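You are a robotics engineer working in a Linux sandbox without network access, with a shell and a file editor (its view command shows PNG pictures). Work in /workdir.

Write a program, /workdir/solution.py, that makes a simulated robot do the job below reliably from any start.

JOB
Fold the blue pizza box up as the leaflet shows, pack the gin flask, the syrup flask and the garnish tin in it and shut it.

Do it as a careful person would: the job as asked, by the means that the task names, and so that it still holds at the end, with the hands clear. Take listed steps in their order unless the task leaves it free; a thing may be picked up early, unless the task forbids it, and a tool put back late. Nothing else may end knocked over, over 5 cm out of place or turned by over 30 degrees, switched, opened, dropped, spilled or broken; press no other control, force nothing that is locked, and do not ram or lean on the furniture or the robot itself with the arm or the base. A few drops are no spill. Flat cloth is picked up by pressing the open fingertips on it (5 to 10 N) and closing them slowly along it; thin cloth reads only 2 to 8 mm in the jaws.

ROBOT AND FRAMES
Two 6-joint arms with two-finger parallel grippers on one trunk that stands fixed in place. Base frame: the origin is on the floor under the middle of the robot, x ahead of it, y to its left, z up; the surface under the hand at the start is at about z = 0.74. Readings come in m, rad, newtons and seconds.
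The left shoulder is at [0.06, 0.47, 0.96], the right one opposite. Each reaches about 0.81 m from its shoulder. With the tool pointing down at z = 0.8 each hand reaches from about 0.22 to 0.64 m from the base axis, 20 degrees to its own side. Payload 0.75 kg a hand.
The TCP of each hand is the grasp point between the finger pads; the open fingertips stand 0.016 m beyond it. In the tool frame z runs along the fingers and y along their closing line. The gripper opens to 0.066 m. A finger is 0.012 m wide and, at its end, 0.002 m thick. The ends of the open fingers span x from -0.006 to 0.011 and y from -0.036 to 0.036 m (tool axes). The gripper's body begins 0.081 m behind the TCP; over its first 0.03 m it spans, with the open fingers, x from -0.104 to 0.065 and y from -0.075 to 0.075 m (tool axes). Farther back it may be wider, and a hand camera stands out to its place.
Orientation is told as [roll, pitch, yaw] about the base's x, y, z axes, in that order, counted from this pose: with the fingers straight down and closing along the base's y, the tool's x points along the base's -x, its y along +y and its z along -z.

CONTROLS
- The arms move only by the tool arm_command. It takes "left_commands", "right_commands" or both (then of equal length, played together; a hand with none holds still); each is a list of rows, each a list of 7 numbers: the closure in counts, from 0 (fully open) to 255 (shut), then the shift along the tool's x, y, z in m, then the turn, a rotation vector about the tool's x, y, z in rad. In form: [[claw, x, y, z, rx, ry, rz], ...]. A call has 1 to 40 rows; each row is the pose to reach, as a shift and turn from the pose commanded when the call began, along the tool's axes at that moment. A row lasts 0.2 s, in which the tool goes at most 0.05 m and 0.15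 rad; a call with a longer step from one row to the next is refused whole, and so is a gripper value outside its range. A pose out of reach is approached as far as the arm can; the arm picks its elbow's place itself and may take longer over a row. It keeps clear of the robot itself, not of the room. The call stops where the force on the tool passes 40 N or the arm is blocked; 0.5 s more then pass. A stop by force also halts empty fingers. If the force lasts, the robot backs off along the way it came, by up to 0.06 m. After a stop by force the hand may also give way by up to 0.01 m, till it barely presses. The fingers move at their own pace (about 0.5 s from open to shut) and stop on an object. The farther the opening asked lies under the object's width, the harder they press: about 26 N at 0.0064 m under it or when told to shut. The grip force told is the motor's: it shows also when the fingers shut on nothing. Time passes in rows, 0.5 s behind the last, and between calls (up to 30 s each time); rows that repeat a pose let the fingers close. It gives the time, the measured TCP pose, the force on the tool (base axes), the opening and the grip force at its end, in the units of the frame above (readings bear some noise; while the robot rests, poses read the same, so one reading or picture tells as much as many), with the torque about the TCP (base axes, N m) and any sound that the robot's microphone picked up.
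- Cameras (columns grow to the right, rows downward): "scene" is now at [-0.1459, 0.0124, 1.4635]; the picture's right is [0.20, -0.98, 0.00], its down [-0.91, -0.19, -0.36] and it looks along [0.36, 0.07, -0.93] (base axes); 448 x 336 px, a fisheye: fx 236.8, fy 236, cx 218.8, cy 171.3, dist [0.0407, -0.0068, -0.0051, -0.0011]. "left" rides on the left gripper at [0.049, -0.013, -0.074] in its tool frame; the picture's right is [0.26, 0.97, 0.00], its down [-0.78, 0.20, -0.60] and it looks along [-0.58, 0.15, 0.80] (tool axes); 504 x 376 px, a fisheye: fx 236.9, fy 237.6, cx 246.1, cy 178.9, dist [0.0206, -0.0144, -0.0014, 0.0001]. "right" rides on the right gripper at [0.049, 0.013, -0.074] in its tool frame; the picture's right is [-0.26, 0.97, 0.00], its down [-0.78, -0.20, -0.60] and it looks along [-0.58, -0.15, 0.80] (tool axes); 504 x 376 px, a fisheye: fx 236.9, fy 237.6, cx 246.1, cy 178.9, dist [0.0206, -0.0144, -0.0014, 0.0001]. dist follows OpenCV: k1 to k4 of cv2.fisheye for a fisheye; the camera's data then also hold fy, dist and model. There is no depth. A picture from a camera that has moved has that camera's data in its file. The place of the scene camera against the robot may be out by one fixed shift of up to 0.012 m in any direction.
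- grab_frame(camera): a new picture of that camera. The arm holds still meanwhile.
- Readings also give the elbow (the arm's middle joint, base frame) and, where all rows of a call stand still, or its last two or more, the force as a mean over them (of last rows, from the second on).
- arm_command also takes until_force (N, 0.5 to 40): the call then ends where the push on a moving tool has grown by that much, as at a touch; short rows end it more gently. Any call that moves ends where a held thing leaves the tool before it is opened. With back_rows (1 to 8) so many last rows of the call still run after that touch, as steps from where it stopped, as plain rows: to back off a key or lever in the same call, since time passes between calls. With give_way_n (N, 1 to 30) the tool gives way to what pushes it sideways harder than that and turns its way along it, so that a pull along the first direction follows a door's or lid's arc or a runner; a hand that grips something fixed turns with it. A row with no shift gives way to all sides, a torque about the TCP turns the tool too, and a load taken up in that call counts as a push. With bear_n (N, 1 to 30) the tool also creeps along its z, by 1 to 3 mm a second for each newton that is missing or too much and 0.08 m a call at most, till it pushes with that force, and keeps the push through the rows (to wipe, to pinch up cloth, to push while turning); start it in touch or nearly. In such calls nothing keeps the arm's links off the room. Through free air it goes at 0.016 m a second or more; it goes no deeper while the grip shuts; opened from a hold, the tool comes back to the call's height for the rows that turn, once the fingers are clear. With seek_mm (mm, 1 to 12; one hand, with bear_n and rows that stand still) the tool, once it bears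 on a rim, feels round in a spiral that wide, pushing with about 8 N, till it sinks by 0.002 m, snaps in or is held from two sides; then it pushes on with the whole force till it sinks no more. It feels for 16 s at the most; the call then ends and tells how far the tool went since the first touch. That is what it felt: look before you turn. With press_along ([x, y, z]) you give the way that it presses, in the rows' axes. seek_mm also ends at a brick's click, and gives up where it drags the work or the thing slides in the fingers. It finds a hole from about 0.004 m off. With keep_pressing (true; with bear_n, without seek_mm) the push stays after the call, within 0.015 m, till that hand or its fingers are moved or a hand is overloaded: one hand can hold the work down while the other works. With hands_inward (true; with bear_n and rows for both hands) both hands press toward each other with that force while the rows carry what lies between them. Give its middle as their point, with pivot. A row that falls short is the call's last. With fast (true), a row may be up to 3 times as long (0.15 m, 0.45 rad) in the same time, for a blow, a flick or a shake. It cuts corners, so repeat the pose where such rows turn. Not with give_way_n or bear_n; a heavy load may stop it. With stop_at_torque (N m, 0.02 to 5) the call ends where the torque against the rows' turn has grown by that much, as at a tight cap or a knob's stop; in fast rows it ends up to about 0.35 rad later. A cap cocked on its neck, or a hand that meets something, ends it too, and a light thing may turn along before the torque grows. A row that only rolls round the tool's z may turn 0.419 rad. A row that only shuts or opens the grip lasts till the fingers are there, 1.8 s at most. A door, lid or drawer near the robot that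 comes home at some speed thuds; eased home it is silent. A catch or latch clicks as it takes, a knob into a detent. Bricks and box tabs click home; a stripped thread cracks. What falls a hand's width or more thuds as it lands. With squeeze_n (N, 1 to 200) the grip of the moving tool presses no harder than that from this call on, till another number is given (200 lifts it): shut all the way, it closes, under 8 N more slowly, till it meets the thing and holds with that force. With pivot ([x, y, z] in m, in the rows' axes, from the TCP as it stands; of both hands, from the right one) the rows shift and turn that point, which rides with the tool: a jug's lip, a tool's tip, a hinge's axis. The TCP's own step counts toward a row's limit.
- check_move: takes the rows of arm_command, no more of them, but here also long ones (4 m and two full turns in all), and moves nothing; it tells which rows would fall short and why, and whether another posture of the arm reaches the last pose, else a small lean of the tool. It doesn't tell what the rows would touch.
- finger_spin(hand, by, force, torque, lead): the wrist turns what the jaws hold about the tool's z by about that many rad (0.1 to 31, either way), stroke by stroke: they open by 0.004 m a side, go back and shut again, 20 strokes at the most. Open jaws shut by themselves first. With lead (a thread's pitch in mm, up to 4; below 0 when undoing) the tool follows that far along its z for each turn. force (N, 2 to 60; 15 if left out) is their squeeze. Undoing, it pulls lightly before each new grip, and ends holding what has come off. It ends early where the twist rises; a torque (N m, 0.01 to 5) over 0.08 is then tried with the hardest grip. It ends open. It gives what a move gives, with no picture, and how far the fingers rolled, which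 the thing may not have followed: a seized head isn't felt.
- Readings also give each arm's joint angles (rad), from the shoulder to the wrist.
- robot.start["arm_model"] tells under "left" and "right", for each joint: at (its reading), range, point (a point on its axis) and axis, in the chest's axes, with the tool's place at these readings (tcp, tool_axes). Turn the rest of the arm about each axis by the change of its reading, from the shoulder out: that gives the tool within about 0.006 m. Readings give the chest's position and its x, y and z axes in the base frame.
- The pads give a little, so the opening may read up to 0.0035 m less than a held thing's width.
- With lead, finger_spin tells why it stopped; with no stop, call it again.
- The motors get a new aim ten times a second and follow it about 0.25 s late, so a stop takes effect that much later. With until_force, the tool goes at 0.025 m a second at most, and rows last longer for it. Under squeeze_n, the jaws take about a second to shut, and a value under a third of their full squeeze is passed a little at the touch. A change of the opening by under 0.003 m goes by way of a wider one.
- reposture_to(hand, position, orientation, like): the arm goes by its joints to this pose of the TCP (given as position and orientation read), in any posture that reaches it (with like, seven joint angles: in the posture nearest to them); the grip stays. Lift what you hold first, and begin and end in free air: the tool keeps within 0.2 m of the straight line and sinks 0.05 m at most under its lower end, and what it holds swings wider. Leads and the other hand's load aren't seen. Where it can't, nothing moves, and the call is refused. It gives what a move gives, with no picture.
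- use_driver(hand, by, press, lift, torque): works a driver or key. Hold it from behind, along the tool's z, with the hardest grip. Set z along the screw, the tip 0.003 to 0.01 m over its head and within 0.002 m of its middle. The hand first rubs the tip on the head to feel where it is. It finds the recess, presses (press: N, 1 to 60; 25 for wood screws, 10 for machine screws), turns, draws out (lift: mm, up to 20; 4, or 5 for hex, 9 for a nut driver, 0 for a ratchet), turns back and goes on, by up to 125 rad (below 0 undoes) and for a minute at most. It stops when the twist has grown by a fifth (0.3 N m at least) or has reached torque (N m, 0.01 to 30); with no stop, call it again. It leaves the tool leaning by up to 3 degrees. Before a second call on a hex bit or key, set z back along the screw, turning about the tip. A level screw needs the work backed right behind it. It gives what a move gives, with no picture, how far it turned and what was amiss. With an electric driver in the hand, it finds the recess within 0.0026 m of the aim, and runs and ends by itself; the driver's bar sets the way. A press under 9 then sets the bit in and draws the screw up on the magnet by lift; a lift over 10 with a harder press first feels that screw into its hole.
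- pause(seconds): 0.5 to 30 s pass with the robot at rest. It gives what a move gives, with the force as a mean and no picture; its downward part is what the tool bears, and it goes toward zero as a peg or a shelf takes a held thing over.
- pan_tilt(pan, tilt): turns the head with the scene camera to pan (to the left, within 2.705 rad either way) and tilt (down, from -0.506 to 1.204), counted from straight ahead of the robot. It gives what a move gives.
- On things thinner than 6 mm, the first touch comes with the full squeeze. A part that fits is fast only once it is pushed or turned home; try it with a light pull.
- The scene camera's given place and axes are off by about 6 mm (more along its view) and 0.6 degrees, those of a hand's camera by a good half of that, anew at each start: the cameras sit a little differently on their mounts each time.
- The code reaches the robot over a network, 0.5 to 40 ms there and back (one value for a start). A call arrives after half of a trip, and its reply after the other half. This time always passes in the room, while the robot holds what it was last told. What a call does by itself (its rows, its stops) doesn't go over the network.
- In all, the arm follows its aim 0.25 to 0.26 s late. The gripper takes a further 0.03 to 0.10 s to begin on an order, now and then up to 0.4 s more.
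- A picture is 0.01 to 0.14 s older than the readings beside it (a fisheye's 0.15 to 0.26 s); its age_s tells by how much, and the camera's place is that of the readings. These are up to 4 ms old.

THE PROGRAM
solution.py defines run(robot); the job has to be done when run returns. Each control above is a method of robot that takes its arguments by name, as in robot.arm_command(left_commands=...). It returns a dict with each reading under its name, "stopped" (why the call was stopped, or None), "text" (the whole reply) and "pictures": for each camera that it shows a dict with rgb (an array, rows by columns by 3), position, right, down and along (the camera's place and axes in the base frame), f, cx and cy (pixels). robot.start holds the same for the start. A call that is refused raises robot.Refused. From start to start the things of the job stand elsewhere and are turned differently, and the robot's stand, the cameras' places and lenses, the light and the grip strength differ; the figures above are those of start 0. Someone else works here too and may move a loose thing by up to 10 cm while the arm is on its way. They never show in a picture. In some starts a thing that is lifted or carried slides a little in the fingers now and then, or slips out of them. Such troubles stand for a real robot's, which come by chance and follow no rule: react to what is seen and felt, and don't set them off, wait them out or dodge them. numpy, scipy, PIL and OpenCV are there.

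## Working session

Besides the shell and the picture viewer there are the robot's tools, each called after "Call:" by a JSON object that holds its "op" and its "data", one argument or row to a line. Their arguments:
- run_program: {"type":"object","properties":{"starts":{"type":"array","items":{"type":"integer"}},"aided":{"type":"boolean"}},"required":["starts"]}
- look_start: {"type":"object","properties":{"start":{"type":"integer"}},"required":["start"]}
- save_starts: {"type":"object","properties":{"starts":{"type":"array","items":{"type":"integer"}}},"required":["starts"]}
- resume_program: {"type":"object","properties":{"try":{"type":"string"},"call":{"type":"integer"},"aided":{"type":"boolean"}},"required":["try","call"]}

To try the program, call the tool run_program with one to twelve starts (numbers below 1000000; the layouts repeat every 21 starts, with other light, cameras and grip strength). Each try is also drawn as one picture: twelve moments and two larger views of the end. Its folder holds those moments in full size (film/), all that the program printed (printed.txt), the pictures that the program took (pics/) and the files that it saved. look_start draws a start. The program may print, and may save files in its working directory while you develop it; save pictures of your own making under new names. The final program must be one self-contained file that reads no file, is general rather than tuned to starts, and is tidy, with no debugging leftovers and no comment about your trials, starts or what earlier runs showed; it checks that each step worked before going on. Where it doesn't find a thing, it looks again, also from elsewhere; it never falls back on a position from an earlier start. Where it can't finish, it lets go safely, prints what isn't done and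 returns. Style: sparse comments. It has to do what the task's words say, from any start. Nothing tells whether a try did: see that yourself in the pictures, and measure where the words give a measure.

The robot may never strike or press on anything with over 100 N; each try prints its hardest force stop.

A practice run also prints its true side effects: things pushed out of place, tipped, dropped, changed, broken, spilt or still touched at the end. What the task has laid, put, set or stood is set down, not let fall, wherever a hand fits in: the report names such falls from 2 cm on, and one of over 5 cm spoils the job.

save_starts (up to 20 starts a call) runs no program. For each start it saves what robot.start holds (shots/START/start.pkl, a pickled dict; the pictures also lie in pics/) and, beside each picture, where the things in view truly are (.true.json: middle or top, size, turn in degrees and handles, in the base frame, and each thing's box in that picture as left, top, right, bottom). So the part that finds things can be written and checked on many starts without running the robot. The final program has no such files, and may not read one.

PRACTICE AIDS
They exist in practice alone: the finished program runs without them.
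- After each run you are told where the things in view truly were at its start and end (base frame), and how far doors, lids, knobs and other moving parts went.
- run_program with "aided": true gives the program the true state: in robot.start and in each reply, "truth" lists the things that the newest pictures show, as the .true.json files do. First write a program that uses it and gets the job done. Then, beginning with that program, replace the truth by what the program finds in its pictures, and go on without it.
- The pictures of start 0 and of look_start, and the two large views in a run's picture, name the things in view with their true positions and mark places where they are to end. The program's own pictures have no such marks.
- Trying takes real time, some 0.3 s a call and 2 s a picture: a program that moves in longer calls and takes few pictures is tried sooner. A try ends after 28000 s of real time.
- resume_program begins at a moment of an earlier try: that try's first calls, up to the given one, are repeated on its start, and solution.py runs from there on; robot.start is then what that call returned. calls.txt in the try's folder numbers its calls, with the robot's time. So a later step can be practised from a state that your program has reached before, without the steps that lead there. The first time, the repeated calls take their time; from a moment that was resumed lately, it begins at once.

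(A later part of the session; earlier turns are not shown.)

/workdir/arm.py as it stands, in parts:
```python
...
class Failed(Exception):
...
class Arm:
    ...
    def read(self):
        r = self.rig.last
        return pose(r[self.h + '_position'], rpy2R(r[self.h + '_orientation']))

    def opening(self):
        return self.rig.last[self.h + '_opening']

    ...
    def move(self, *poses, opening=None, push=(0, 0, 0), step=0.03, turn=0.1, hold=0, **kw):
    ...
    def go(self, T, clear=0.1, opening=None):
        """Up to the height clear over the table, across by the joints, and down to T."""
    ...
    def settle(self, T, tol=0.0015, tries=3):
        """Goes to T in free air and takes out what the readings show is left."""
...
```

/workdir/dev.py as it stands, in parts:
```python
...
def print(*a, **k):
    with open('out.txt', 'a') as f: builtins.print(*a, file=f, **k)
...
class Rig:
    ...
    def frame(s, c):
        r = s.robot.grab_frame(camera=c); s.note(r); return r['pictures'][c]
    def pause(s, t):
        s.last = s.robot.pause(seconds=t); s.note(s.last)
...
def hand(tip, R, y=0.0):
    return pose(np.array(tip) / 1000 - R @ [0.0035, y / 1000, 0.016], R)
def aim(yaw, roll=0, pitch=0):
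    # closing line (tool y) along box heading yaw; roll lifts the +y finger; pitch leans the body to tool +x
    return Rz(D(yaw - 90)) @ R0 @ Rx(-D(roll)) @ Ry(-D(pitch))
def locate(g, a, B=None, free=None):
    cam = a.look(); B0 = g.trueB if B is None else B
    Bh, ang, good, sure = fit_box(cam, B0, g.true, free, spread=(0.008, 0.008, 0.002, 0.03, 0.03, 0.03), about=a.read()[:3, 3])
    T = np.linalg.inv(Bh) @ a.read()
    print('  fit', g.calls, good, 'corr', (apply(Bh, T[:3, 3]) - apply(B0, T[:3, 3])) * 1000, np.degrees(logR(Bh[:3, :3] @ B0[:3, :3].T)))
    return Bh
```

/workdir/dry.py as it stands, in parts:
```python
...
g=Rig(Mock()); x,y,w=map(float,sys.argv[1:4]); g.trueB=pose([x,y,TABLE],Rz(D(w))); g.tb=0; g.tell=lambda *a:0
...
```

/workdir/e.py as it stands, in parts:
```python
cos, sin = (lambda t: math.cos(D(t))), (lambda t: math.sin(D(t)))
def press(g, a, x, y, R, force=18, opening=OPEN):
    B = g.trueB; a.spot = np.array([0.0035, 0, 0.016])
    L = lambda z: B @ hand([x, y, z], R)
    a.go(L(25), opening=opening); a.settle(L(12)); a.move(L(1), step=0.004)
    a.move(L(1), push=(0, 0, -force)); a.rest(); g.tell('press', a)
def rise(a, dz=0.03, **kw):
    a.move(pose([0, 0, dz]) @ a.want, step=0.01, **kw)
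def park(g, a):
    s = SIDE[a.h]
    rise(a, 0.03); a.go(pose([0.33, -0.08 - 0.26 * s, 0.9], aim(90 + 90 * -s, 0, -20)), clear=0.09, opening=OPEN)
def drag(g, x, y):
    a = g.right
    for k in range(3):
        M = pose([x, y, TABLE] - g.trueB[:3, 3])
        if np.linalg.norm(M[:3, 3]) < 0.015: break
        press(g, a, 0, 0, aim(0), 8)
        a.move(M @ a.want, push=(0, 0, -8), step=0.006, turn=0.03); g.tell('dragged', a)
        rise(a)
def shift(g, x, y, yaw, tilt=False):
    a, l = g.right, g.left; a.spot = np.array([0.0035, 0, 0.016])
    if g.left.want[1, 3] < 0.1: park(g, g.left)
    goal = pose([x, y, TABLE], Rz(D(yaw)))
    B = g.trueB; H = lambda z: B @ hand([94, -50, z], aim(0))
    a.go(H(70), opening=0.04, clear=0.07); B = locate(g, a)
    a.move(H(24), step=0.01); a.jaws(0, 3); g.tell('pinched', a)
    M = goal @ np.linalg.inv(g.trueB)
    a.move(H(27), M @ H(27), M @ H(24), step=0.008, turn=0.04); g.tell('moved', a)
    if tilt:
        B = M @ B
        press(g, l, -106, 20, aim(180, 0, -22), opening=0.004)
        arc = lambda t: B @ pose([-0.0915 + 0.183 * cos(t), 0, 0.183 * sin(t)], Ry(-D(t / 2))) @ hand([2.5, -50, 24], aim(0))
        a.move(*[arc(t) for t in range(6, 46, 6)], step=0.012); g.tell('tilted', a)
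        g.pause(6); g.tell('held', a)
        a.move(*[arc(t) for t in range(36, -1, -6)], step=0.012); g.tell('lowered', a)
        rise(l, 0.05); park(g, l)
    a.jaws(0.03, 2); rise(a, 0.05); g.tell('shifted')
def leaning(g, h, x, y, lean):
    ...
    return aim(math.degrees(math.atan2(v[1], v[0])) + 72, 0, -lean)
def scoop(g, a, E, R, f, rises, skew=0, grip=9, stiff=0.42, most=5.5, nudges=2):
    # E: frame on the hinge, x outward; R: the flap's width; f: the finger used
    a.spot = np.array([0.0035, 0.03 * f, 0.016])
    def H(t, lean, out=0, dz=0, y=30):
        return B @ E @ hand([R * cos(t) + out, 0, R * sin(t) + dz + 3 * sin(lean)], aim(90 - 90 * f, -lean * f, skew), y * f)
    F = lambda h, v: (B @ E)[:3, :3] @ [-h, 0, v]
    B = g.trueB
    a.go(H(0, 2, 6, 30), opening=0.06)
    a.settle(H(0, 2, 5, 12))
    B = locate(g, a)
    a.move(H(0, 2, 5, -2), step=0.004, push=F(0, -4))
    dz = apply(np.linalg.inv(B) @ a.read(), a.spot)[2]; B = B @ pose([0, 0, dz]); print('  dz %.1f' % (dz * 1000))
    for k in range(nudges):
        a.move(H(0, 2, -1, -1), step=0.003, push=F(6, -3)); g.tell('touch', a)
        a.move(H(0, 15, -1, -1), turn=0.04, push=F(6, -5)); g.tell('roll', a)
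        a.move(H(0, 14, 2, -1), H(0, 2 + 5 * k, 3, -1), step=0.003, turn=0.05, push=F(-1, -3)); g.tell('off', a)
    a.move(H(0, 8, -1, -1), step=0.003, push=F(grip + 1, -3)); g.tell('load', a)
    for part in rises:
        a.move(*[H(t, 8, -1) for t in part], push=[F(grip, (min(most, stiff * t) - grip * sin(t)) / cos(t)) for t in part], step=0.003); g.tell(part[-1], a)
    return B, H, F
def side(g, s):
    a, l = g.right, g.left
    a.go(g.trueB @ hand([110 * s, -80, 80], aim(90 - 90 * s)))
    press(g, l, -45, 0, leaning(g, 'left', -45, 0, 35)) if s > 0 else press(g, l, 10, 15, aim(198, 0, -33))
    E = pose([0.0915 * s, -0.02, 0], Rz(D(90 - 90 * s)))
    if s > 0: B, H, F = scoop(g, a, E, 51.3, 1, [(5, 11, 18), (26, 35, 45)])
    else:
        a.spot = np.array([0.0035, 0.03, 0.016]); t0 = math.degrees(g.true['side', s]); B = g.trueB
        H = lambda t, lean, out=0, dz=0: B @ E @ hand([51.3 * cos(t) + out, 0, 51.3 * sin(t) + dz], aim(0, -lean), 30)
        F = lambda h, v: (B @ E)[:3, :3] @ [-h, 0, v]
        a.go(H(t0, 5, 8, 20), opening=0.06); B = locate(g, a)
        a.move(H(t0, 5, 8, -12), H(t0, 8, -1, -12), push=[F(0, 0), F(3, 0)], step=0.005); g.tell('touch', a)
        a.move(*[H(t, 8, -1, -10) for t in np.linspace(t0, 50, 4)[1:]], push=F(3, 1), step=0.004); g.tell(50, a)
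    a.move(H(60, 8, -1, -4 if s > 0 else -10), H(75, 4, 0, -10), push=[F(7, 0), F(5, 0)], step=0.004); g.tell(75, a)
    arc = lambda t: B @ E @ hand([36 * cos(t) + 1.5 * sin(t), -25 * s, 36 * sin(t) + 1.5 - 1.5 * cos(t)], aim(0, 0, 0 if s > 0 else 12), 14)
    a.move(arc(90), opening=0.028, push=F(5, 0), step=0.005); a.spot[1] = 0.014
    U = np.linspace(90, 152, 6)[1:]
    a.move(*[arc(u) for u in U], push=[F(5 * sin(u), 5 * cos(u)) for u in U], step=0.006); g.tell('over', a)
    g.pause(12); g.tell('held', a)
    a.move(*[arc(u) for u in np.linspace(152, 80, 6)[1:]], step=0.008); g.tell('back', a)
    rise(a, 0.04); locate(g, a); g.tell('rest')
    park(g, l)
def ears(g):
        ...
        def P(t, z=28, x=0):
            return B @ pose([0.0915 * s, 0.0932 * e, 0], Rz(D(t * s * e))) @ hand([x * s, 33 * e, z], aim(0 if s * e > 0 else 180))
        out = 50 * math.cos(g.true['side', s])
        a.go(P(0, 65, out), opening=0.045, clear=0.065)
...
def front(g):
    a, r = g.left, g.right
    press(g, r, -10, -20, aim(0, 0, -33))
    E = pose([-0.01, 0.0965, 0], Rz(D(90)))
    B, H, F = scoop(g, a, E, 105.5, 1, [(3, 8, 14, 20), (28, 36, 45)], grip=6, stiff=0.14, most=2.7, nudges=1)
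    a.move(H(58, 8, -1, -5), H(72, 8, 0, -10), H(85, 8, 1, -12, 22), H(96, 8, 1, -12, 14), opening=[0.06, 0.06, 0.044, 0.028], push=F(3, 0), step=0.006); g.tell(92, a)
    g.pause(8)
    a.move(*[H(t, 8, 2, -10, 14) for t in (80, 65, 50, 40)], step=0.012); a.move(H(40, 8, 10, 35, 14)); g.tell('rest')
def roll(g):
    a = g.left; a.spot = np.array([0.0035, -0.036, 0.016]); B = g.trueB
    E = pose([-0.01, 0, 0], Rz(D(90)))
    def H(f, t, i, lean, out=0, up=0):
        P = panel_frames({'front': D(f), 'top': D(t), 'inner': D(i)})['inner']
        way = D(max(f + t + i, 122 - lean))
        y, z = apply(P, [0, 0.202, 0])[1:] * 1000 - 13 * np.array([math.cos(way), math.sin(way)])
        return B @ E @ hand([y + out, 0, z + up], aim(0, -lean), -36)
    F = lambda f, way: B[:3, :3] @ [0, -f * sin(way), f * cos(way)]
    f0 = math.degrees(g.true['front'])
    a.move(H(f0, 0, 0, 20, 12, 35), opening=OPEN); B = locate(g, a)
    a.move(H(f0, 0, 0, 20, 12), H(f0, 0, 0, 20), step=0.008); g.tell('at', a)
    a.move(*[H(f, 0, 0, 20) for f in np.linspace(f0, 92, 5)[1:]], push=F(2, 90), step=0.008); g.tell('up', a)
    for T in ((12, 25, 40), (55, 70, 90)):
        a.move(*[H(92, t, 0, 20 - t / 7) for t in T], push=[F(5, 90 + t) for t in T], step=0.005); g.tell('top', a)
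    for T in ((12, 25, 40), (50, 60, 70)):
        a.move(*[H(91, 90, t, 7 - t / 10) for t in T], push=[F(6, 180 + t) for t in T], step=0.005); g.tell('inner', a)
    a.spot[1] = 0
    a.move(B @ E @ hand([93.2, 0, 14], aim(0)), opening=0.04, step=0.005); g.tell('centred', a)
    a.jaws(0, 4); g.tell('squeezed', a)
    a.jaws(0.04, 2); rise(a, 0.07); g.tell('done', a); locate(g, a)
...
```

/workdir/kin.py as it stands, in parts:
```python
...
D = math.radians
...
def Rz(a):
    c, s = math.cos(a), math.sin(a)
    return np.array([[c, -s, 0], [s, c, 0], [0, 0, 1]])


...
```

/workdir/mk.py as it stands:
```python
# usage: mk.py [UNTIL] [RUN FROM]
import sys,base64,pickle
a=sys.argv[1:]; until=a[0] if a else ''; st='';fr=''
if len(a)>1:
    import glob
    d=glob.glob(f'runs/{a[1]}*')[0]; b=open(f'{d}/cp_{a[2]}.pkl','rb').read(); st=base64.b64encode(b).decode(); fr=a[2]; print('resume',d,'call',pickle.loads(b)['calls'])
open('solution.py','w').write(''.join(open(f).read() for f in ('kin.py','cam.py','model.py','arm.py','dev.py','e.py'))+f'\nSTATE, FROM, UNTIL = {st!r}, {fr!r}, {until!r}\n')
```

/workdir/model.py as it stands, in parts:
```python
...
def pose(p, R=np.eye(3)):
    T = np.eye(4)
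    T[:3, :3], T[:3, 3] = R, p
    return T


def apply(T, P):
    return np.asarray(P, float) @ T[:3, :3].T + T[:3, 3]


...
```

View /workdir/v/a.png

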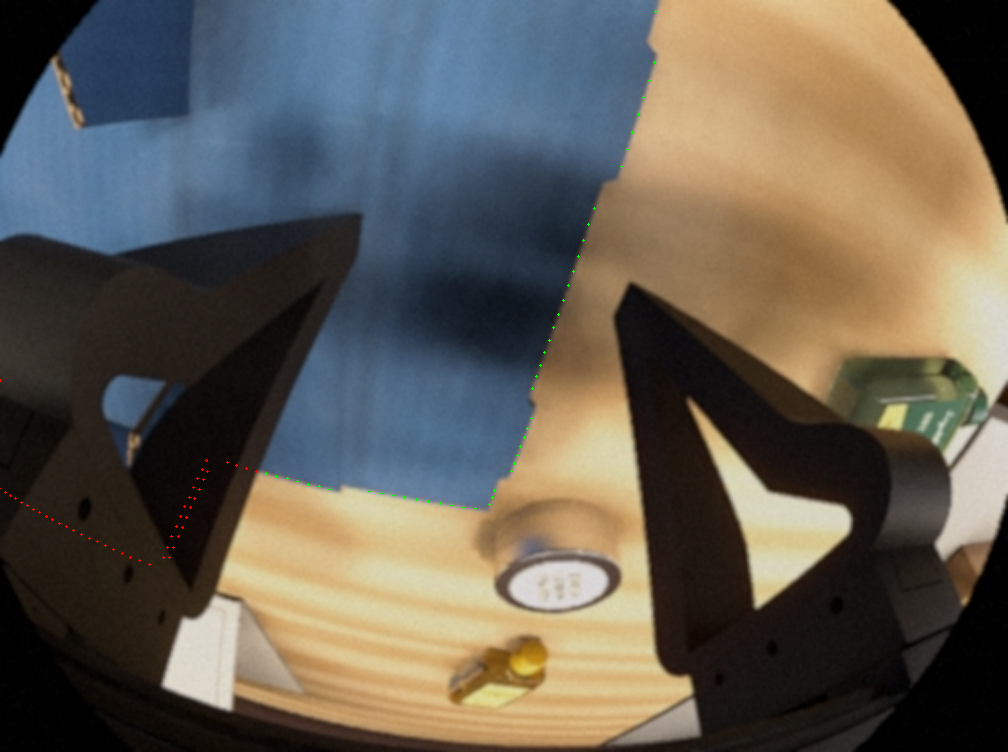

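```bash
cd /workdir; cat > x.py <<'E'
def trial(g):
    a, r = g.left, g.right
    press(g, r, -10, -20, aim(0, 0, -33))
    E = pose([-0.01, 0.0965, 0], Rz(D(90))); R = 105.5; B = g.trueB
    a.spot = np.array([0.0035, 0.03, 0.016])
    H = lambda z, lean, out=0: B @ E @ hand([R + out, 0, z + 3 * sin(lean)], aim(0, -lean), 30)
    F = lambda h, v: (B @ E)[:3, :3] @ [-h, 0, v]
    def tell(w):
        p = apply(np.linalg.inv(B) @ a.read(), [0.0035, a.opening() / 2, 0.016]) * 1000
        print(g.calls, w, p, 'f %.1f' % g.last['left_grasp_force'], 'end %.1f' % (105.5 * g.true['front'] + 54 * g.true['top'] + 48 * g.true['inner']), g.tb[:2])
    a.go(H(30, 2, 6), opening=0.06); a.settle(H(12, 2, 5)); B = locate(g, a)
    for lean, N in ((2, 6), (2, 11), (20, 8)):
        print('variant', lean, N)
        a.move(H(10, lean, 6)); a.move(H(-2, lean, 5), step=0.004, push=F(0, -4)); tell('down')
        a.move(H(-1, lean, -1), step=0.003, push=F(N, -3)); tell('load'); g.frame('left')
        for z, v in ((-1, 0), (0, 0.5), (1, 1), (2, 1), (4, 1), (8, 1.5)):
            a.move(H(z, lean, -1), push=F(N, v)); tell(z)
        a.move(H(8, lean, 8)); g.pause(1)
    rise(a); rise(r)
STAGES = [('raise', trial)]
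E
sed -i "s/'dev.py','e.py'))+f/'dev.py','e.py')+(('x.py',) if os.environ.get('X') else ()))+f/; s/^import sys,base64,pickle/import sys,base64,pickle,os/" mk.py; X=1 python3 mk.py '' 044 raise
```

```text
resume runs/044_start12 call 157
```

Call:
{"op": "resume_program", "data": {
  "try": "044_start12",
  "call": 157,
  "aided": true
}}

```text
start 12: the program ran to its end; ended at 384 s after 52 calls; force stops 0; side effects: none; picture: runs/045_start12/film.png
truly, at the start (base frame, m): blue pizza box middle [0.321, -0.162, 0.741], turned 170.0 degrees; gin flask middle [0.354, 0.23, 0.751], turned 14.0 degrees; blue pizza box inside top [0.32, -0.164, 0.743], turned 170.0 degrees; syrup flask middle [0.596, 0.126, 0.751], turned 80.0 degrees; garnish tin middle [0.452, 0.112, 0.752], turned 22.0 degrees; blue pizza box front wall middle [0.342, -0.041, 0.741], turned to -0.0 degrees (shut 90.0, open 0.0); blue pizza box inner wall middle [0.352, 0.015, 0.741], turned to 0.0 degrees (shut 90.0, open 0.0); blue pizza box wall top middle [0.347, -0.013, 0.741], turned to -0.0 degrees (shut 90.0, open 0.0); blue pizza box left side middle [0.436, -0.182, 0.741], turned to 0.0 degrees (shut 90.0, open 0.0); blue pizza box right side middle [0.205, -0.142, 0.741], turned to -0.0 degrees (shut 90.0, open 0.0); blue pizza box left front ear middle [0.457, -0.062, 0.741], turned to -0.0 degrees (shut 90.0, open 0.0); blue pizza box right front ear middle [0.227, -0.021, 0.741], turned to -0.0 degrees (shut 90.0, open 0.0); blue pizza box back wall middle [0.299, -0.282, 0.741], turned to -0.0 degrees (shut 90.0, open 0.0); blue pizza box left back ear middle [0.415, -0.302, 0.741], turned to 0.0 degrees (shut 90.0, open 0.0); blue pizza box right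 back ear middle [0.184, -0.262, 0.741], turned to 0.0 degrees (shut 90.0, open 0.0); blue pizza box lid middle [0.279, -0.398, 0.741], turned to 0.0 degrees (shut 90.0, open 0.0)
truly, at the end (base frame, m): blue pizza box middle [0.351, -0.124, 0.741], turned 179.0 degrees; gin flask middle [0.354, 0.23, 0.751], turned 14.0 degrees; blue pizza box inside top [0.351, -0.126, 0.743], turned 179.0 degrees; syrup flask middle [0.596, 0.126, 0.751], turned 80.0 degrees; garnish tin middle [0.452, 0.113, 0.752], turned 22.0 degrees; blue pizza box inner wall middle [0.356, 0.055, 0.742], turned to 0.8 degrees (shut 90.0, open 0.0); blue pizza box wall top middle [0.355, 0.027, 0.742], turned to 0.6 degrees (shut 90.0, open 0.0); blue pizza box right back ear middle [0.283, -0.221, 0.77], turned to 79.3 degrees (shut 90.0, open 0.0); blue pizza box right side middle [0.257, -0.122, 0.767], turned to 84.1 degrees (shut 90.0, open 0.0); blue pizza box left back ear middle [0.415, -0.224, 0.77], turned to 80.1 degrees (shut 90.0, open 0.0); blue pizza box front wall middle [0.354, -0.002, 0.742], turned to 0.1 degrees (shut 90.0, open 0.0); blue pizza box back wall middle [0.349, -0.246, 0.742], turned to 0.0 degrees (shut 90.0, open 0.0); blue pizza box left side middle [0.446, -0.126, 0.767], turned to 83.9 degrees (shut 90.0, open 0.0); blue pizza box right front ear middle [0.288, -0.025, 0.77], turned to 81.4 degrees (shut 90.0, open 0.0); blue pizza box left front ear middle [0.419, -0.028, 0.77], turned to 80.2 degrees (shut 90.0, open 0.0); blue pizza box lid middle [0.346, -0.363, 0.742], turned to -0.0 degrees (shut 90.0, open 0.0)
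truly, parts that move: blue pizza box front wall turns from 90 (shut) to 0 (open) degrees: -0 at the start, -0.5 to 3.8 on the way, 0.1 at the end; blue pizza box inner wall turns from 90 (shut) to 0 (open) degrees: 0 at the start, 0 to 4.3 on the way, 0.8 at the end; blue pizza box wall top turns from 90 (shut) to 0 (open) degrees: -0 at the start, -0 to 4.8 on the way, 0.6 at the end; blue pizza box left side turns from 90 (shut) to 0 (open) degrees: 0 at the start, 0 to 89.9 on the way, 83.9 at the end; blue pizza box right side turns from 90 (shut) to 0 (open) degrees: -0 at the start, -0 to 84.3 on the way, 84.1 at the end; blue pizza box left front ear turns from 90 (shut) to 0 (open) degrees: -0 at the start, -0 to 80.3 on the way, 80.2 at the end; blue pizza box right front ear turns from 90 (shut) to 0 (open) degrees: -0 at the start, -0 to 81.4 on the way, 81.4 at the end; blue pizza box back wall turns from 90 (shut) to 0 (open) degrees: -0 at the start, -0.2 to 0.1 on the way, 0 at the end
```

```bash
cd /workdir; d=$(ls -d runs/*|tail -1); echo $d; cut -c1-190 $d/out.txt
```

```text
runs/045_start12
-- raise call 157 t 333
#165 press tip [-12.  -22.9   4. ] op 66 f 0.3 F [-5 -3 16] box=(0.352, -0.12, 0.741, 0.0, 0)
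  fit 171 49 corr [ 0.5 -5.6 -0.1] [-0.2 -0.6  1.9]
variant 2 6
173 down [ -9.7 205.7  -1.2] f 0.1 end 0.6 (0.352, -0.12)
174 load [ -9.2 202.   -0.3] f 3.5 end 0.4 (0.352, -0.12)
176 -1 [ -9.1 201.8  -0.1] f 3.6 end 0.6 (0.352, -0.12)
177 0 [ -9.1 201.7   0.5] f 4.4 end 0.9 (0.352, -0.121)
178 1 [ -8.6 201.3   2.4] f 3.7 end 2.7 (0.352, -0.121)
179 2 [ -8.4 201.5   3. ] f 4.1 end 3.3 (0.352, -0.121)
180 4 [-12.8 193.9  10. ] f 0.1 end 3.4 (0.352, -0.121)
181 8 [-11.5 191.8  14.9] f 0.1 end 3.4 (0.352, -0.121)
variant 2 11
185 down [ -7.8 205.5  -1.4] f 0.1 end 1.4 (0.352, -0.121)
186 load [ -8.8 201.3   0.1] f 5.3 end 2.2 (0.352, -0.121)
188 -1 [ -8.5 201.1   0.2] f 5.9 end 2.4 (0.352, -0.121)
189 0 [ -8.5 201.    0.4] f 5.3 end 2.5 (0.352, -0.121)
190 1 [ -8.1 200.5   2.4] f 7.1 end 4.4 (0.352, -0.121)
191 2 [ -7.9 200.    2.8] f 6.1 end 5.1 (0.352, -0.122)
192 4 [ -7.7 200.    4.5] f 6.8 end 6.7 (0.352, -0.122)
193 8 [ -7.6 199.7  10.2] f 5.4 end 12.3 (0.352, -0.122)
variant 20 8
197 down [-11.1 208.8  -1.2] f 0.8 end 1.7 (0.352, -0.122)
198 load [-11.  201.8  -0.7] f 4.4 end 1.2 (0.352, -0.122)
200 -1 [-10.3 201.7  -0.1] f 4.9 end 1.7 (0.353, -0.122)
201 0 [-10.2 201.7   0.1] f 5.4 end 1.9 (0.353, -0.122)
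202 1 [ -8.9 200.8   4.3] f 5.7 end 5.9 (0.353, -0.123)
203 2 [ -8.4 200.5   5.3] f 5.3 end 6.7 (0.353, -0.123)
204 4 [ -8.  200.    8.1] f 5.9 end 9.3 (0.353, -0.123)
205 8 [ -7.7 199.3  13.6] f 4.6 end 15.1 (0.353, -0.123)
```

```bash
cd /workdir
python3 - <<'E'
s=open('e.py').read()
s=s.replace("B, H, F = scoop(g, a, E, 105.5, 1, [(3, 8, 14, 20), (28, 36, 45)], grip=6, stiff=0.14, most=2.7, nudges=1)","""B, H, F = scoop(g, a, E, 105.5, 1, [(1, 2.5, 4, 6)], grip=11, stiff=0.14, most=2.7, nudges=0)
    a.move(H(9, 16, -2, -1), H(12, 24, -2, -3), push=[F(8, 1), F(5, 2)], step=0.003, turn=0.05); g.tell(12, a)
    for T in ((17, 23), (30, 37, 45)):
        a.move(*[H(t, 28 - t / 3, -2, -5) for t in T], push=F(4, 2), step=0.004); g.tell(T[-1], a)""")
s=s.replace("a.move(H(58, 8, -1, -5), H(72, 8","a.move(H(58, 8, -1, -8), H(72, 8")
s=s.replace("    f0 = math.degrees(g.true['front'])\n","    f0 = math.degrees(g.true['front'])\n    if f0 < 30: raise Failed('low')\n")
open('e.py','w').write(s)
E
python3 dry.py 0.35 -0.12 0 raise;  python3 mk.py back 044 raise
```

```text
  dz -1.9
raise ok 
   left 0.571 [0.86 0.55 0.88 0.02 0.55 0.44] [1.04 0.88 1.73 0.53 1.26 1.03]
   right 0.352 [0.64 0.48 2.1  1.21 0.47 1.  ] [0.64 0.55 2.11 1.33 0.49 1.14]
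resume runs/044_start12 call 157
```

Call:
{"op": "resume_program", "data": {
  "try": "044_start12",
  "call": 157,
  "aided": true
}}

```text
start 12: the program ran to its end; ended at 376 s after 24 calls; force stops 0; side effects: kit is still touched; picture: runs/046_start12/film.png
truly, at the start (base frame, m): blue pizza box middle [0.321, -0.162, 0.741], turned 170.0 degrees; gin flask middle [0.354, 0.23, 0.751], turned 14.0 degrees; blue pizza box inside top [0.32, -0.164, 0.743], turned 170.0 degrees; syrup flask middle [0.596, 0.126, 0.751], turned 80.0 degrees; garnish tin middle [0.452, 0.112, 0.752], turned 22.0 degrees; blue pizza box front wall middle [0.342, -0.041, 0.741], turned to -0.0 degrees (shut 90.0, open 0.0); blue pizza box inner wall middle [0.352, 0.015, 0.741], turned to 0.0 degrees (shut 90.0, open 0.0); blue pizza box wall top middle [0.347, -0.013, 0.741], turned to -0.0 degrees (shut 90.0, open 0.0); blue pizza box left side middle [0.436, -0.182, 0.741], turned to 0.0 degrees (shut 90.0, open 0.0); blue pizza box right side middle [0.205, -0.142, 0.741], turned to -0.0 degrees (shut 90.0, open 0.0); blue pizza box left front ear middle [0.457, -0.062, 0.741], turned to -0.0 degrees (shut 90.0, open 0.0); blue pizza box right front ear middle [0.227, -0.021, 0.741], turned to -0.0 degrees (shut 90.0, open 0.0); blue pizza box back wall middle [0.299, -0.282, 0.741], turned to -0.0 degrees (shut 90.0, open 0.0); blue pizza box left back ear middle [0.415, -0.302, 0.741], turned to 0.0 degrees (shut 90.0, open 0.0); blue pizza box right back ear middle [0.184, -0.262, 0.741], turned to 0.0 degrees (shut 90.0, open 0.0); blue pizza box lid middle [0.279, -0.398, 0.741], turned to 0.0 degrees (shut 90.0, open 0.0)
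truly, at the end (base frame, m): blue pizza box middle [0.353, -0.122, 0.741], turned 179.0 degrees; gin flask middle [0.354, 0.23, 0.751], turned 14.0 degrees; blue pizza box inside top [0.353, -0.123, 0.743], turned 179.0 degrees; syrup flask middle [0.596, 0.126, 0.751], turned 80.0 degrees; garnish tin middle [0.452, 0.113, 0.752], turned 22.0 degrees; blue pizza box back wall middle [0.35, -0.244, 0.741], turned to 0.1 degrees (shut 90.0, open 0.0); blue pizza box right back ear middle [0.285, -0.219, 0.77], turned to 79.4 degrees (shut 90.0, open 0.0); blue pizza box left back ear middle [0.417, -0.221, 0.77], turned to 80.1 degrees (shut 90.0, open 0.0); blue pizza box right side middle [0.259, -0.12, 0.767], turned to 84.1 degrees (shut 90.0, open 0.0); blue pizza box left side middle [0.447, -0.123, 0.767], turned to 83.9 degrees (shut 90.0, open 0.0); blue pizza box inner wall middle [0.356, 0.058, 0.742], turned to 0.3 degrees (shut 90.0, open 0.0); blue pizza box wall top middle [0.356, 0.029, 0.742], turned to 0.1 degrees (shut 90.0, open 0.0); blue pizza box front wall middle [0.355, 0.001, 0.742], turned to -0.0 degrees (shut 90.0, open 0.0); blue pizza box right front ear middle [0.289, -0.023, 0.77], turned to 81.4 degrees (shut 90.0, open 0.0); blue pizza box left front ear middle [0.42, -0.025, 0.77], turned to 80.2 degrees (shut 90.0, open 0.0); blue pizza box lid middle [0.348, -0.361, 0.742], turned to -0.1 degrees (shut 90.0, open 0.0)
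truly, parts that move: blue pizza box front wall turns from 90 (shut) to 0 (open) degrees: -0 at the start, -0 to 6 on the way, -0 at the end; blue pizza box inner wall turns from 90 (shut) to 0 (open) degrees: 0 at the start, 0 to 5.9 on the way, 0.3 at the end; blue pizza box wall top turns from 90 (shut) to 0 (open) degrees: -0 at the start, -0 to 6.5 on the way, 0.1 at the end; blue pizza box left side turns from 90 (shut) to 0 (open) degrees: 0 at the start, 0 to 84 on the way, 83.9 at the end; blue pizza box right side turns from 90 (shut) to 0 (open) degrees: -0 at the start, -0 to 84.1 on the way, 84.1 at the end; blue pizza box left front ear turns from 90 (shut) to 0 (open) degrees: -0 at the start, -0 to 80.3 on the way, 80.2 at the end; blue pizza box right front ear turns from 90 (shut) to 0 (open) degrees: -0 at the start, -0 to 81.4 on the way, 81.4 at the end; blue pizza box back wall turns from 90 (shut) to 0 (open) degrees: -0 at the start, -0.1 to 0.1 on the way, 0.1 at the end
```

```bash
cd /workdir; d=$(ls -d runs/*|tail -1); echo $d; cut -c1-190 $d/out.txt
```

```text
runs/046_start12
-- raise call 157 t 333
#165 press tip [-12.  -22.9   4. ] op 66 f 0.3 F [-5 -3 16] box=(0.352, -0.12, 0.741, 0.0, 0)
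  fit 171 49 corr [ 0.4 -5.6 -0.1] [-0.3 -0.6  1.8]
  dz -1.8
#173 load tip [-10.9 196.2  -1.5] op 62 f 5.7 F [ 9 -5 -4] box=(0.352, -0.121, 0.741, 0.0, 0)
#174 6 tip [-13.8 195.6   8.4] op 61 f 4.0 F [ 0  9 -9] front=3.5 inner=1.8 top=2.2 box=(0.352, -0.121, 0.741, -1.0, 0)
#175 12 tip [-13.5 195.7  20.3] op 61 f 3.4 F [ 8 -6 -5] front=6 inner=6 top=6 box=(0.353, -0.122, 0.741, -1.0, 0)
#176 23 tip [-12.2 182.   43.9] op 60 f 0.0 F [ 0  0 -9] front=-0.0 inner=0.3 top=0.1
#177 45 tip [-14.  158.9  75.7] op 60 f 0.2 F [-8 14  1] 
#178 92 tip [-11.9  95.1  93.2] op 28 f 0.0 F [-12  22  -1] 
#181 rest  
-- roll call 181 t 376
FAILED low
```

```bash
cd /workdir; python3 - <<'E'
s=open('e.py').read()
a=s.index("    a.move(H(9, 16, -2, -1)"); b=s.index("    a.move(H(58, 8, -1, -8)")
s=s[:a]+'''    a.move(H(9, 16, -2, -1), H(12, 24, -2, -3), push=F(11, 1), step=0.003, turn=0.05); g.tell(12, a)
    for T in ((15, 18), (21, 25), (30, 37, 45)):
        a.move(*[H(t, min(24, 36 - t / 2), -2, -t / 3) for t in T], push=[F(np.interp(t, (18, 37), (11, 4)), 1) for t in T], step=0.004); g.tell(T[-1], a)
'''+s[b:]
s=s.replace("a.move(H(58, 8, -1, -8), H(72, 8, 0, -10)","a.move(H(58, 8, -1, -14), H(72, 8, 0, -14)")
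open('e.py','w').write(s)
E
python3 mk.py back 044 raise
```

```text
resume runs/044_start12 call 157
```

Call:
{"op": "resume_program", "data": {
  "try": "044_start12",
  "call": 157,
  "aided": true
}}

```text
start 12: the program ran to its end; ended at 399 s after 40 calls; force stops 0; side effects: kit is still touched; picture: runs/047_start12/film.png
truly, at the start (base frame, m): blue pizza box middle [0.321, -0.162, 0.741], turned 170.0 degrees; gin flask middle [0.354, 0.23, 0.751], turned 14.0 degrees; blue pizza box inside top [0.32, -0.164, 0.743], turned 170.0 degrees; syrup flask middle [0.596, 0.126, 0.751], turned 80.0 degrees; garnish tin middle [0.452, 0.112, 0.752], turned 22.0 degrees; blue pizza box front wall middle [0.342, -0.041, 0.741], turned to -0.0 degrees (shut 90.0, open 0.0); blue pizza box inner wall middle [0.352, 0.015, 0.741], turned to 0.0 degrees (shut 90.0, open 0.0); blue pizza box wall top middle [0.347, -0.013, 0.741], turned to -0.0 degrees (shut 90.0, open 0.0); blue pizza box left side middle [0.436, -0.182, 0.741], turned to 0.0 degrees (shut 90.0, open 0.0); blue pizza box right side middle [0.205, -0.142, 0.741], turned to -0.0 degrees (shut 90.0, open 0.0); blue pizza box left front ear middle [0.457, -0.062, 0.741], turned to -0.0 degrees (shut 90.0, open 0.0); blue pizza box right front ear middle [0.227, -0.021, 0.741], turned to -0.0 degrees (shut 90.0, open 0.0); blue pizza box back wall middle [0.299, -0.282, 0.741], turned to -0.0 degrees (shut 90.0, open 0.0); blue pizza box left back ear middle [0.415, -0.302, 0.741], turned to 0.0 degrees (shut 90.0, open 0.0); blue pizza box right back ear middle [0.184, -0.262, 0.741], turned to 0.0 degrees (shut 90.0, open 0.0); blue pizza box lid middle [0.279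, -0.398, 0.741], turned to 0.0 degrees (shut 90.0, open 0.0)
truly, at the end (base frame, m): blue pizza box middle [0.354, -0.112, 0.741], turned 180.0 degrees; gin flask middle [0.354, 0.23, 0.751], turned 14.0 degrees; blue pizza box inside top [0.354, -0.114, 0.743], turned 180.0 degrees; syrup flask middle [0.596, 0.126, 0.751], turned 80.0 degrees; garnish tin middle [0.452, 0.113, 0.752], turned 22.0 degrees; blue pizza box inner wall middle [0.354, -0.003, 0.804], turned to 63.2 degrees (shut 90.0, open 0.0); blue pizza box wall top middle [0.354, 0.016, 0.785], turned to 26.0 degrees (shut 90.0, open 0.0); blue pizza box back wall middle [0.353, -0.234, 0.741], turned to 0.1 degrees (shut 90.0, open 0.0); blue pizza box front wall middle [0.354, 0.0, 0.762], turned to 52.5 degrees (shut 90.0, open 0.0); blue pizza box right back ear middle [0.287, -0.21, 0.77], turned to 79.1 degrees (shut 90.0, open 0.0); blue pizza box right front ear middle [0.289, -0.015, 0.77], turned to 83.0 degrees (shut 90.0, open 0.0); blue pizza box left back ear middle [0.42, -0.21, 0.77], turned to 79.8 degrees (shut 90.0, open 0.0); blue pizza box right side middle [0.26, -0.112, 0.767], turned to 84.2 degrees (shut 90.0, open 0.0); blue pizza box left front ear middle [0.419, -0.015, 0.77], turned to 82.7 degrees (shut 90.0, open 0.0); blue pizza box left side middle [0.448, -0.112, 0.767], turned to 83.8 degrees (shut 90.0, open 0.0); blue pizza box lid middle [0.353, -0.351, 0.742], turned to -0.1 degrees (shut 90.0, open 0.0)
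truly, parts that move: blue pizza box front wall turns from 90 (shut) to 0 (open) degrees: -0 at the start, -0 to 93.2 on the way, 52.5 at the end; blue pizza box inner wall turns from 90 (shut) to 0 (open) degrees: 0 at the start, 0 to 122.3 on the way, 63.2 at the end; blue pizza box wall top turns from 90 (shut) to 0 (open) degrees: -0 at the start, -0 to 57 on the way, 26 at the end; blue pizza box left side turns from 90 (shut) to 0 (open) degrees: 0 at the start, 0 to 87.6 on the way, 83.8 at the end; blue pizza box right side turns from 90 (shut) to 0 (open) degrees: -0 at the start, -0 to 87.6 on the way, 84.2 at the end; blue pizza box left front ear turns from 90 (shut) to 0 (open) degrees: -0 at the start, -0 to 90.9 on the way, 82.7 at the end; blue pizza box right front ear turns from 90 (shut) to 0 (open) degrees: -0 at the start, -0 to 108.7 on the way, 83 at the end; blue pizza box back wall turns from 90 (shut) to 0 (open) degrees: -0 at the start, -0.1 to 0.2 on the way, 0.1 at the end
```

```bash
cd /workdir; d=$(ls -d runs/*|tail -1); echo $d; cut -c1-190 $d/out.txt
```

```text
runs/047_start12
-- raise call 157 t 333
#164 press tip [-11.1 -20.6   4.1] op 66 f 0.1 F [-4 -2 17] box=(0.352, -0.119, 0.741, 0.0, 0)
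  fit 171 49 corr [ 0.5 -5.6 -0.1] [-0.2 -0.6  1.7]
  dz -1.4
#173 load tip [-13.5 196.2  -1.5] op 62 f 5.3 F [ 9 -6 -4] box=(0.353, -0.12, 0.741, -1.0, 0)
#174 6 tip [-13.3 195.6   7.9] op 61 f 4.3 F [ 0  8 -8] front=3.6 inner=1.8 top=2.2
#175 12 tip [-12.5 193.4  21.3] op 61 f 3.5 F [10 -5 -6] front=6 inner=8 top=8 box=(0.354, -0.121, 0.741, -1.0, 0)
#176 18 tip [-11.1 187.5  31.6] op 60 f 3.3 F [  0   6 -10] front=12 inner=9 top=10
#177 25 tip [-11.6 182.6  41.9] op 60 f 1.8 F [ 3  3 -8] front=18
#178 45 tip [ -9.9 164.8  62.7] op 60 f 1.1 F [-9 17  3] front=34 inner=10 top=11
#179 92 tip [-9.3 97.1 90.6] op 28 f 1.3 F [-12  23   0] front=90 inner=6 top=7 s+=81 s-=82 e++=90 e-+=90
#182 rest  front=45 inner=1.1 top=0.9 e++=80 e-+=82
-- roll call 182 t 376
  fit 185 34 corr [-3.3 -1.2 -0.2] [ 0.6  0.9 -0. ]
#186 at tip [-11.7 173.   63.6] op 66 f 0.0 F [-8 10  3] 
#187 up tip [-10.2  95.3  96.3] op 66 f 0.1 F [-5 10  2] front=85 inner=2.7 top=3.3 s+=80 s-=80 e-+=89
#188 top tip [-11.1  67.   84. ] op 66 f 0.0 F [-9 17  4] front=93 inner=12 top=18 s+=79 e-+=109
#189 top tip [-10.5  50.2  59.1] op 66 f 0.0 F [-9 16  9] front=92 inner=34 top=46 s+=81 s-=81 e-+=104
#190 inner tip [-10.2  52.5  48.5] op 66 f 0.0 F [-6  8 16] front=91 inner=71 top=32 s+=83 s-=83 e-+=99
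#191 inner tip [-10.6  66.1  29.9] op 66 f 0.0 F [ 11 -27   2] front=88 inner=101 top=46 s+=86 s-=86 e-+=89 box=(0.353, -0.118, 0.741, -1.0, 0)
#192 centred tip [-8.2 78.4 17. ] op 40 f 0.8 F [-12  20   5] front=89 inner=103 top=43 box=(0.352, -0.109, 0.741, 1.0, 0)
#193 squeezed tip [-8.3 86.9 16.1] op 8 f 32.8 F [-3  9  8] front=91 inner=122 top=57 s+=88 s-=88 e-+=90 box=(0.354, -0.112, 0.741, 0.0, 0)
#195 done tip [-13.3  81.8  80.9] op 40 f 0.0 F [ 2 -5 -6] front=53 inner=63 top=26 s+=84 s-=84 e-+=83
  fit 197 53 corr [-0.7 -6.6 -0.1] [ 0.  -1.1  2.1]
-- back call 197 t 398
```

```bash
cd /workdir
python3 - <<'E'
s=open('e.py').read()
s=s.replace("""        a.move(*[arc(t) for t in range(36, -1, -6)], step=0.012); g.tell('lowered', a)
        rise(l, 0.05); park(g, l)
""","""        a.move(*[arc(t) for t in (36, 30, 24, 18)], step=0.012)
        rise(l, 0.05); park(g, l)
        a.move(*[arc(t) for t in (12, 6, 0)], step=0.012); g.tell('lowered', a)
""")
s=s.replace("B, H, F = scoop(g, a, E, 51.3, 1, [(5, 11, 18), (26, 35, 45)])","B, H, F = scoop(g, a, E, 51.3, 1, [(2, 4, 7), (11, 18), (26, 35, 45)], grip=12, nudges=0)")
s=s.replace("U = np.linspace(90, 152, 6)[1:]","U = np.linspace(90, 160, 7)[1:]").replace("push=[F(5 * sin(u), 5 * cos(u)) for u in U]","push=[F(u / 20 * sin(u), u / 20 * cos(u)) for u in U]").replace("np.linspace(152, 80, 6)","np.linspace(160, 85, 6)")
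s=s.replace("aim(0 if s * e > 0 else 180))\n","aim(0 if s * e > 0 else 180, 0, -14 * max(0, 1 - t / 70) * (s > 0 < e)))\n")
s=s[:s.index('STAGES =')]+"""STAGES = [('drag', lambda g: drag(g, 0.36, -0.14)), ('far', lambda g: side(g, 1)), ('shift', lambda g: shift(g, 0.415, -0.115, -8, True)), ('near', lambda g: side(g, -1)), ('shift2', lambda g: shift(g, 0.35, -0.125, 0)), ('ears', ears),
          ('raise', front), ('roll', roll), ('back', None)]
"""
open('e.py','w').write(s)
E
python3 dry.py 0.35 -0.125 0 ears raise roll;  python3 mk.py back
```

```text
ears ok 
   left 0.422 [0.81 0.59 1.8  0.82 0.45 1.58] [0.81 0.66 1.81 0.92 0.49 1.7 ]
   right 0.571 [ 0.52  0.12  0.88 -0.    0.57 -1.05] [1.19 0.99 2.33 0.19 1.32 2.41]
  dz -1.9
raise ok 
   left 0.575 [0.87 0.56 0.84 0.02 0.55 0.46] [1.05 0.9  1.71 0.52 1.28 1.03]
   right 0.349 [0.63 0.47 2.11 1.21 0.47 0.98] [0.63 0.55 2.12 1.33 0.49 1.12]
roll ok 
   left 0.582 [0.82 0.41 0.76 0.   0.63 0.54] [1.06 1.05 1.8  0.4  1.42 1.06]
```

Call:
{"op": "run_program", "data": {
  "starts": [12],
  "aided": true
}}

```text
start 12: the program ran to its end; ended at 85 s after 52 calls; force stops 0; side effects: kit right side is still touched; picture: runs/048_start12/film.png
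truly, at the start (base frame, m): blue pizza box middle [0.321, -0.162, 0.741], turned 170.0 degrees; gin flask middle [0.354, 0.23, 0.751], turned 14.0 degrees; blue pizza box inside top [0.32, -0.164, 0.743], turned 170.0 degrees; syrup flask middle [0.596, 0.126, 0.751], turned 80.0 degrees; garnish tin middle [0.452, 0.112, 0.752], turned 22.0 degrees; blue pizza box front wall middle [0.342, -0.041, 0.741], turned to -0.0 degrees (shut 90.0, open 0.0); blue pizza box inner wall middle [0.352, 0.015, 0.741], turned to 0.0 degrees (shut 90.0, open 0.0); blue pizza box wall top middle [0.347, -0.013, 0.741], turned to -0.0 degrees (shut 90.0, open 0.0); blue pizza box left side middle [0.436, -0.182, 0.741], turned to 0.0 degrees (shut 90.0, open 0.0); blue pizza box right side middle [0.205, -0.142, 0.741], turned to -0.0 degrees (shut 90.0, open 0.0); blue pizza box left front ear middle [0.457, -0.062, 0.741], turned to -0.0 degrees (shut 90.0, open 0.0); blue pizza box right front ear middle [0.227, -0.021, 0.741], turned to -0.0 degrees (shut 90.0, open 0.0); blue pizza box back wall middle [0.299, -0.282, 0.741], turned to -0.0 degrees (shut 90.0, open 0.0); blue pizza box left back ear middle [0.415, -0.302, 0.741], turned to 0.0 degrees (shut 90.0, open 0.0); blue pizza box right back ear middle [0.184, -0.262, 0.741], turned to 0.0 degrees (shut 90.0, open 0.0); blue pizza box lid middle [0.279, -0.398, 0.741], turned to 0.0 degrees (shut 90.0, open 0.0)
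truly, at the end (base frame, m): blue pizza box middle [0.351, -0.135, 0.741], turned 169.0 degrees; gin flask middle [0.354, 0.23, 0.751], turned 14.0 degrees; blue pizza box inside top [0.351, -0.137, 0.743], turned 169.0 degrees; syrup flask middle [0.596, 0.126, 0.751], turned 80.0 degrees; garnish tin middle [0.452, 0.112, 0.752], turned 22.0 degrees; blue pizza box right side middle [0.236, -0.112, 0.741], turned to -0.0 degrees (shut 90.0, open 0.0); blue pizza box left side middle [0.466, -0.158, 0.742], turned to 0.4 degrees (shut 90.0, open 0.0); blue pizza box right front ear middle [0.26, 0.008, 0.741], turned to 0.0 degrees (shut 90.0, open 0.0); blue pizza box left back ear middle [0.442, -0.277, 0.742], turned to 0.1 degrees (shut 90.0, open 0.0); blue pizza box front wall middle [0.375, -0.015, 0.742], turned to 0.0 degrees (shut 90.0, open 0.0); blue pizza box left front ear middle [0.49, -0.038, 0.742], turned to -0.0 degrees (shut 90.0, open 0.0); blue pizza box wall top middle [0.381, 0.013, 0.742], turned to 0.0 degrees (shut 90.0, open 0.0); blue pizza box right back ear middle [0.213, -0.232, 0.742], turned to 0.2 degrees (shut 90.0, open 0.0); blue pizza box inner wall middle [0.386, 0.041, 0.742], turned to -0.0 degrees (shut 90.0, open 0.0); blue pizza box back wall middle [0.327, -0.255, 0.742], turned to 0.0 degrees (shut 90.0, open 0.0); leaflet middle [0.694, -0.234, 0.873], turned -84.0 degrees
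truly, parts that move: blue pizza box front wall turns from 90 (shut) to 0 (open) degrees: -0 at the start, -0 to -0 on the way, 0 at the end; blue pizza box inner wall turns from 90 (shut) to 0 (open) degrees: 0 at the start, 0 to 0 on the way, -0 at the end; blue pizza box wall top turns from 90 (shut) to 0 (open) degrees: -0 at the start, -0 to -0 on the way, 0 at the end; blue pizza box left side turns from 90 (shut) to 0 (open) degrees: 0 at the start, 0 to 4.8 on the way, 0.4 at the end; blue pizza box right side turns from 90 (shut) to 0 (open) degrees: -0 at the start, -0 to 0.1 on the way, -0 at the end; blue pizza box left front ear turns from 90 (shut) to 0 (open) degrees: -0 at the start, -0 to -0 on the way, -0 at the end; blue pizza box right front ear turns from 90 (shut) to 0 (open) degrees: -0 at the start, -0 to -0 on the way, 0 at the end; blue pizza box back wall turns from 90 (shut) to 0 (open) degrees: -0 at the start, -0 to -0 on the way, 0 at the end
```

```bash
cd /workdir; d=$(ls -d runs/*|tail -1); echo $d; cut -c1-190 $d/out.txt | grep -v "^  fit"
```

```text
runs/048_start12
-- drag call 0 t 0
#8 press tip [3.9 3.1 3. ] op 66 f 0.0 F [0 2 4] box=(0.321, -0.162, 0.741, -10.0, 0)
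#9 dragged tip [5.9 2.1 3.4] op 66 f 0.1 F [-14 -12  15] box=(0.354, -0.14, 0.741, -11.0, 0)
-- far call 10 t 13
#19 press tip [-44.5  -2.2   3.8] op 66 f 0.2 F [  4 -10   9] 
  dz 0.1
#26 load tip [141.6 -20.2   0.2] op 61 f 4.0 F [ -6 -12   7] 
#27 7 tip [142.2 -21.1   4.3] op 61 f 3.4 F [13  1 -9] s+=4.8 box=(0.353, -0.139, 0.741, -11.0, 0)
#28 18 tip [126.2 -12.9  12.7] op 60 f 0.0 F [16 11 -7] s+=0.4
#29 45 tip [111.5 -15.9  28.1] op 60 f 0.0 F [17 12 -6] 
#30 75 tip [102.2 -16.3  38.2] op 60 f 0.0 F [16 12 -5] 
#32 over tip [ 56.6 -44.8   7.8] op 28 f 0.0 F [4 4 4] 
#33 held tip [ 54.7 -46.1   5.3] op 28 f 0.1 F [-1 -1  3] 
#34 back tip [ 98.3 -43.9  38.7] op 28 f 0.1 F [-12 -10   2] 
#37 rest  
-- shift call 39 t 68
#44 pinched tip [ 97.7 -51.3  21.7] op 0 f 26.0 F [-4 -3  3] box=(0.351, -0.135, 0.741, -11.0, 0)
#45 moved tip [160.2 -13.4  22.8] op 0 f 26.1 F [-18 -11   2] 
   TEXT 52 left hand out of reach, approached as far as the arm can: row 5 (row 5: the arm would meet the robot's body; short by 0.009 m and 0.017 rad)
FAILED the left hand was held back
```

```bash
cd /workdir
python3 - <<'E'
s=open('e.py').read()
a=s.index('def scoop'); b=s.index('def side(')
s=s[:a]+'''def scoop(g, a, E, R, path):
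    # E: frame on the hinge, x outward; R: the flap's width; path: angle, lean, depth under the edge, push, lift
    a.spot = np.array([0.0035, 0.03, 0.016])
    def H(t, lean, out=0, dz=0, y=30):
        return B @ E @ hand([R * cos(t) + out, 0, R * sin(t) + dz + 3 * sin(lean)], aim(0, -lean), y)
    F = lambda h, v: (B @ E)[:3, :3] @ [-h, 0, v]
    felt = lambda: 2 * g.last[a.h + '_grasp_force']
    for attempt in range(4):
        B = g.trueB
        a.go(H(0, 2, 6, 30), opening=0.06, clear=0.03 if attempt else 0.1)
        a.settle(H(0, 2, 5, 12))
        B = locate(g, a)
        a.move(H(0, 2, 5, -2), step=0.004, push=F(0, -4))
        dz = apply(np.linalg.inv(B) @ a.read(), a.spot)[2]; B = B @ pose([0, 0, dz])
        more = 2
        a.move(H(0, 2, -1, -1), step=0.003, push=F(14, -3)); g.tell('load dz %.1f' % (dz * 1000), a)
        for t, lean, deep, push, lift in path:
            a.move(H(t, lean, -1, -deep), push=F(push + more, lift), step=0.003, turn=0.05); g.tell('%d +%.0f' % (t, more), a)
            if felt() < 0.15 * push: break
            if push > 9: more = np.clip(more + 0.8 * (push - felt()), -3, 8)
            else: more /= 2
        else:
            return B, H, F
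        rise(a, 0.01)
    raise Failed('slipped')
'''+s[b:]
s=s.replace("B, H, F = scoop(g, a, E, 51.3, 1, [(2, 4, 7), (11, 18), (26, 35, 45)], grip=12, nudges=0)","B, H, F = scoop(g, a, E, 51.3, [(2, 3, 0, 12, 1), (5, 5, 0, 12, 1), (10, 8, 0, 12, 2), (18, 10, 0, 12, 2), (30, 12, 0, 11, 0), (45, 12, 2, 7, 0)])")
a=s.index("    B, H, F = scoop(g, a, E, 105.5"); b=s.index("    a.move(H(58, 8, -1, -14)")
s=s[:a]+"    B, H, F = scoop(g, a, E, 105.5, [(1.5, 3, 0, 10, 1), (5, 8, 0, 10, 1), (11, 22, 2, 10, 1), (18, 24, 6, 8, 1), (30, 20, 10, 6, 1), (45, 14, 14, 4, 1)])\n"+s[b:]
s=s.replace("force=18,","force=20,")
open('e.py','w').write(s)
E
python3 mk.py back 048 far
```

```text
resume runs/048_start12 call 10
```

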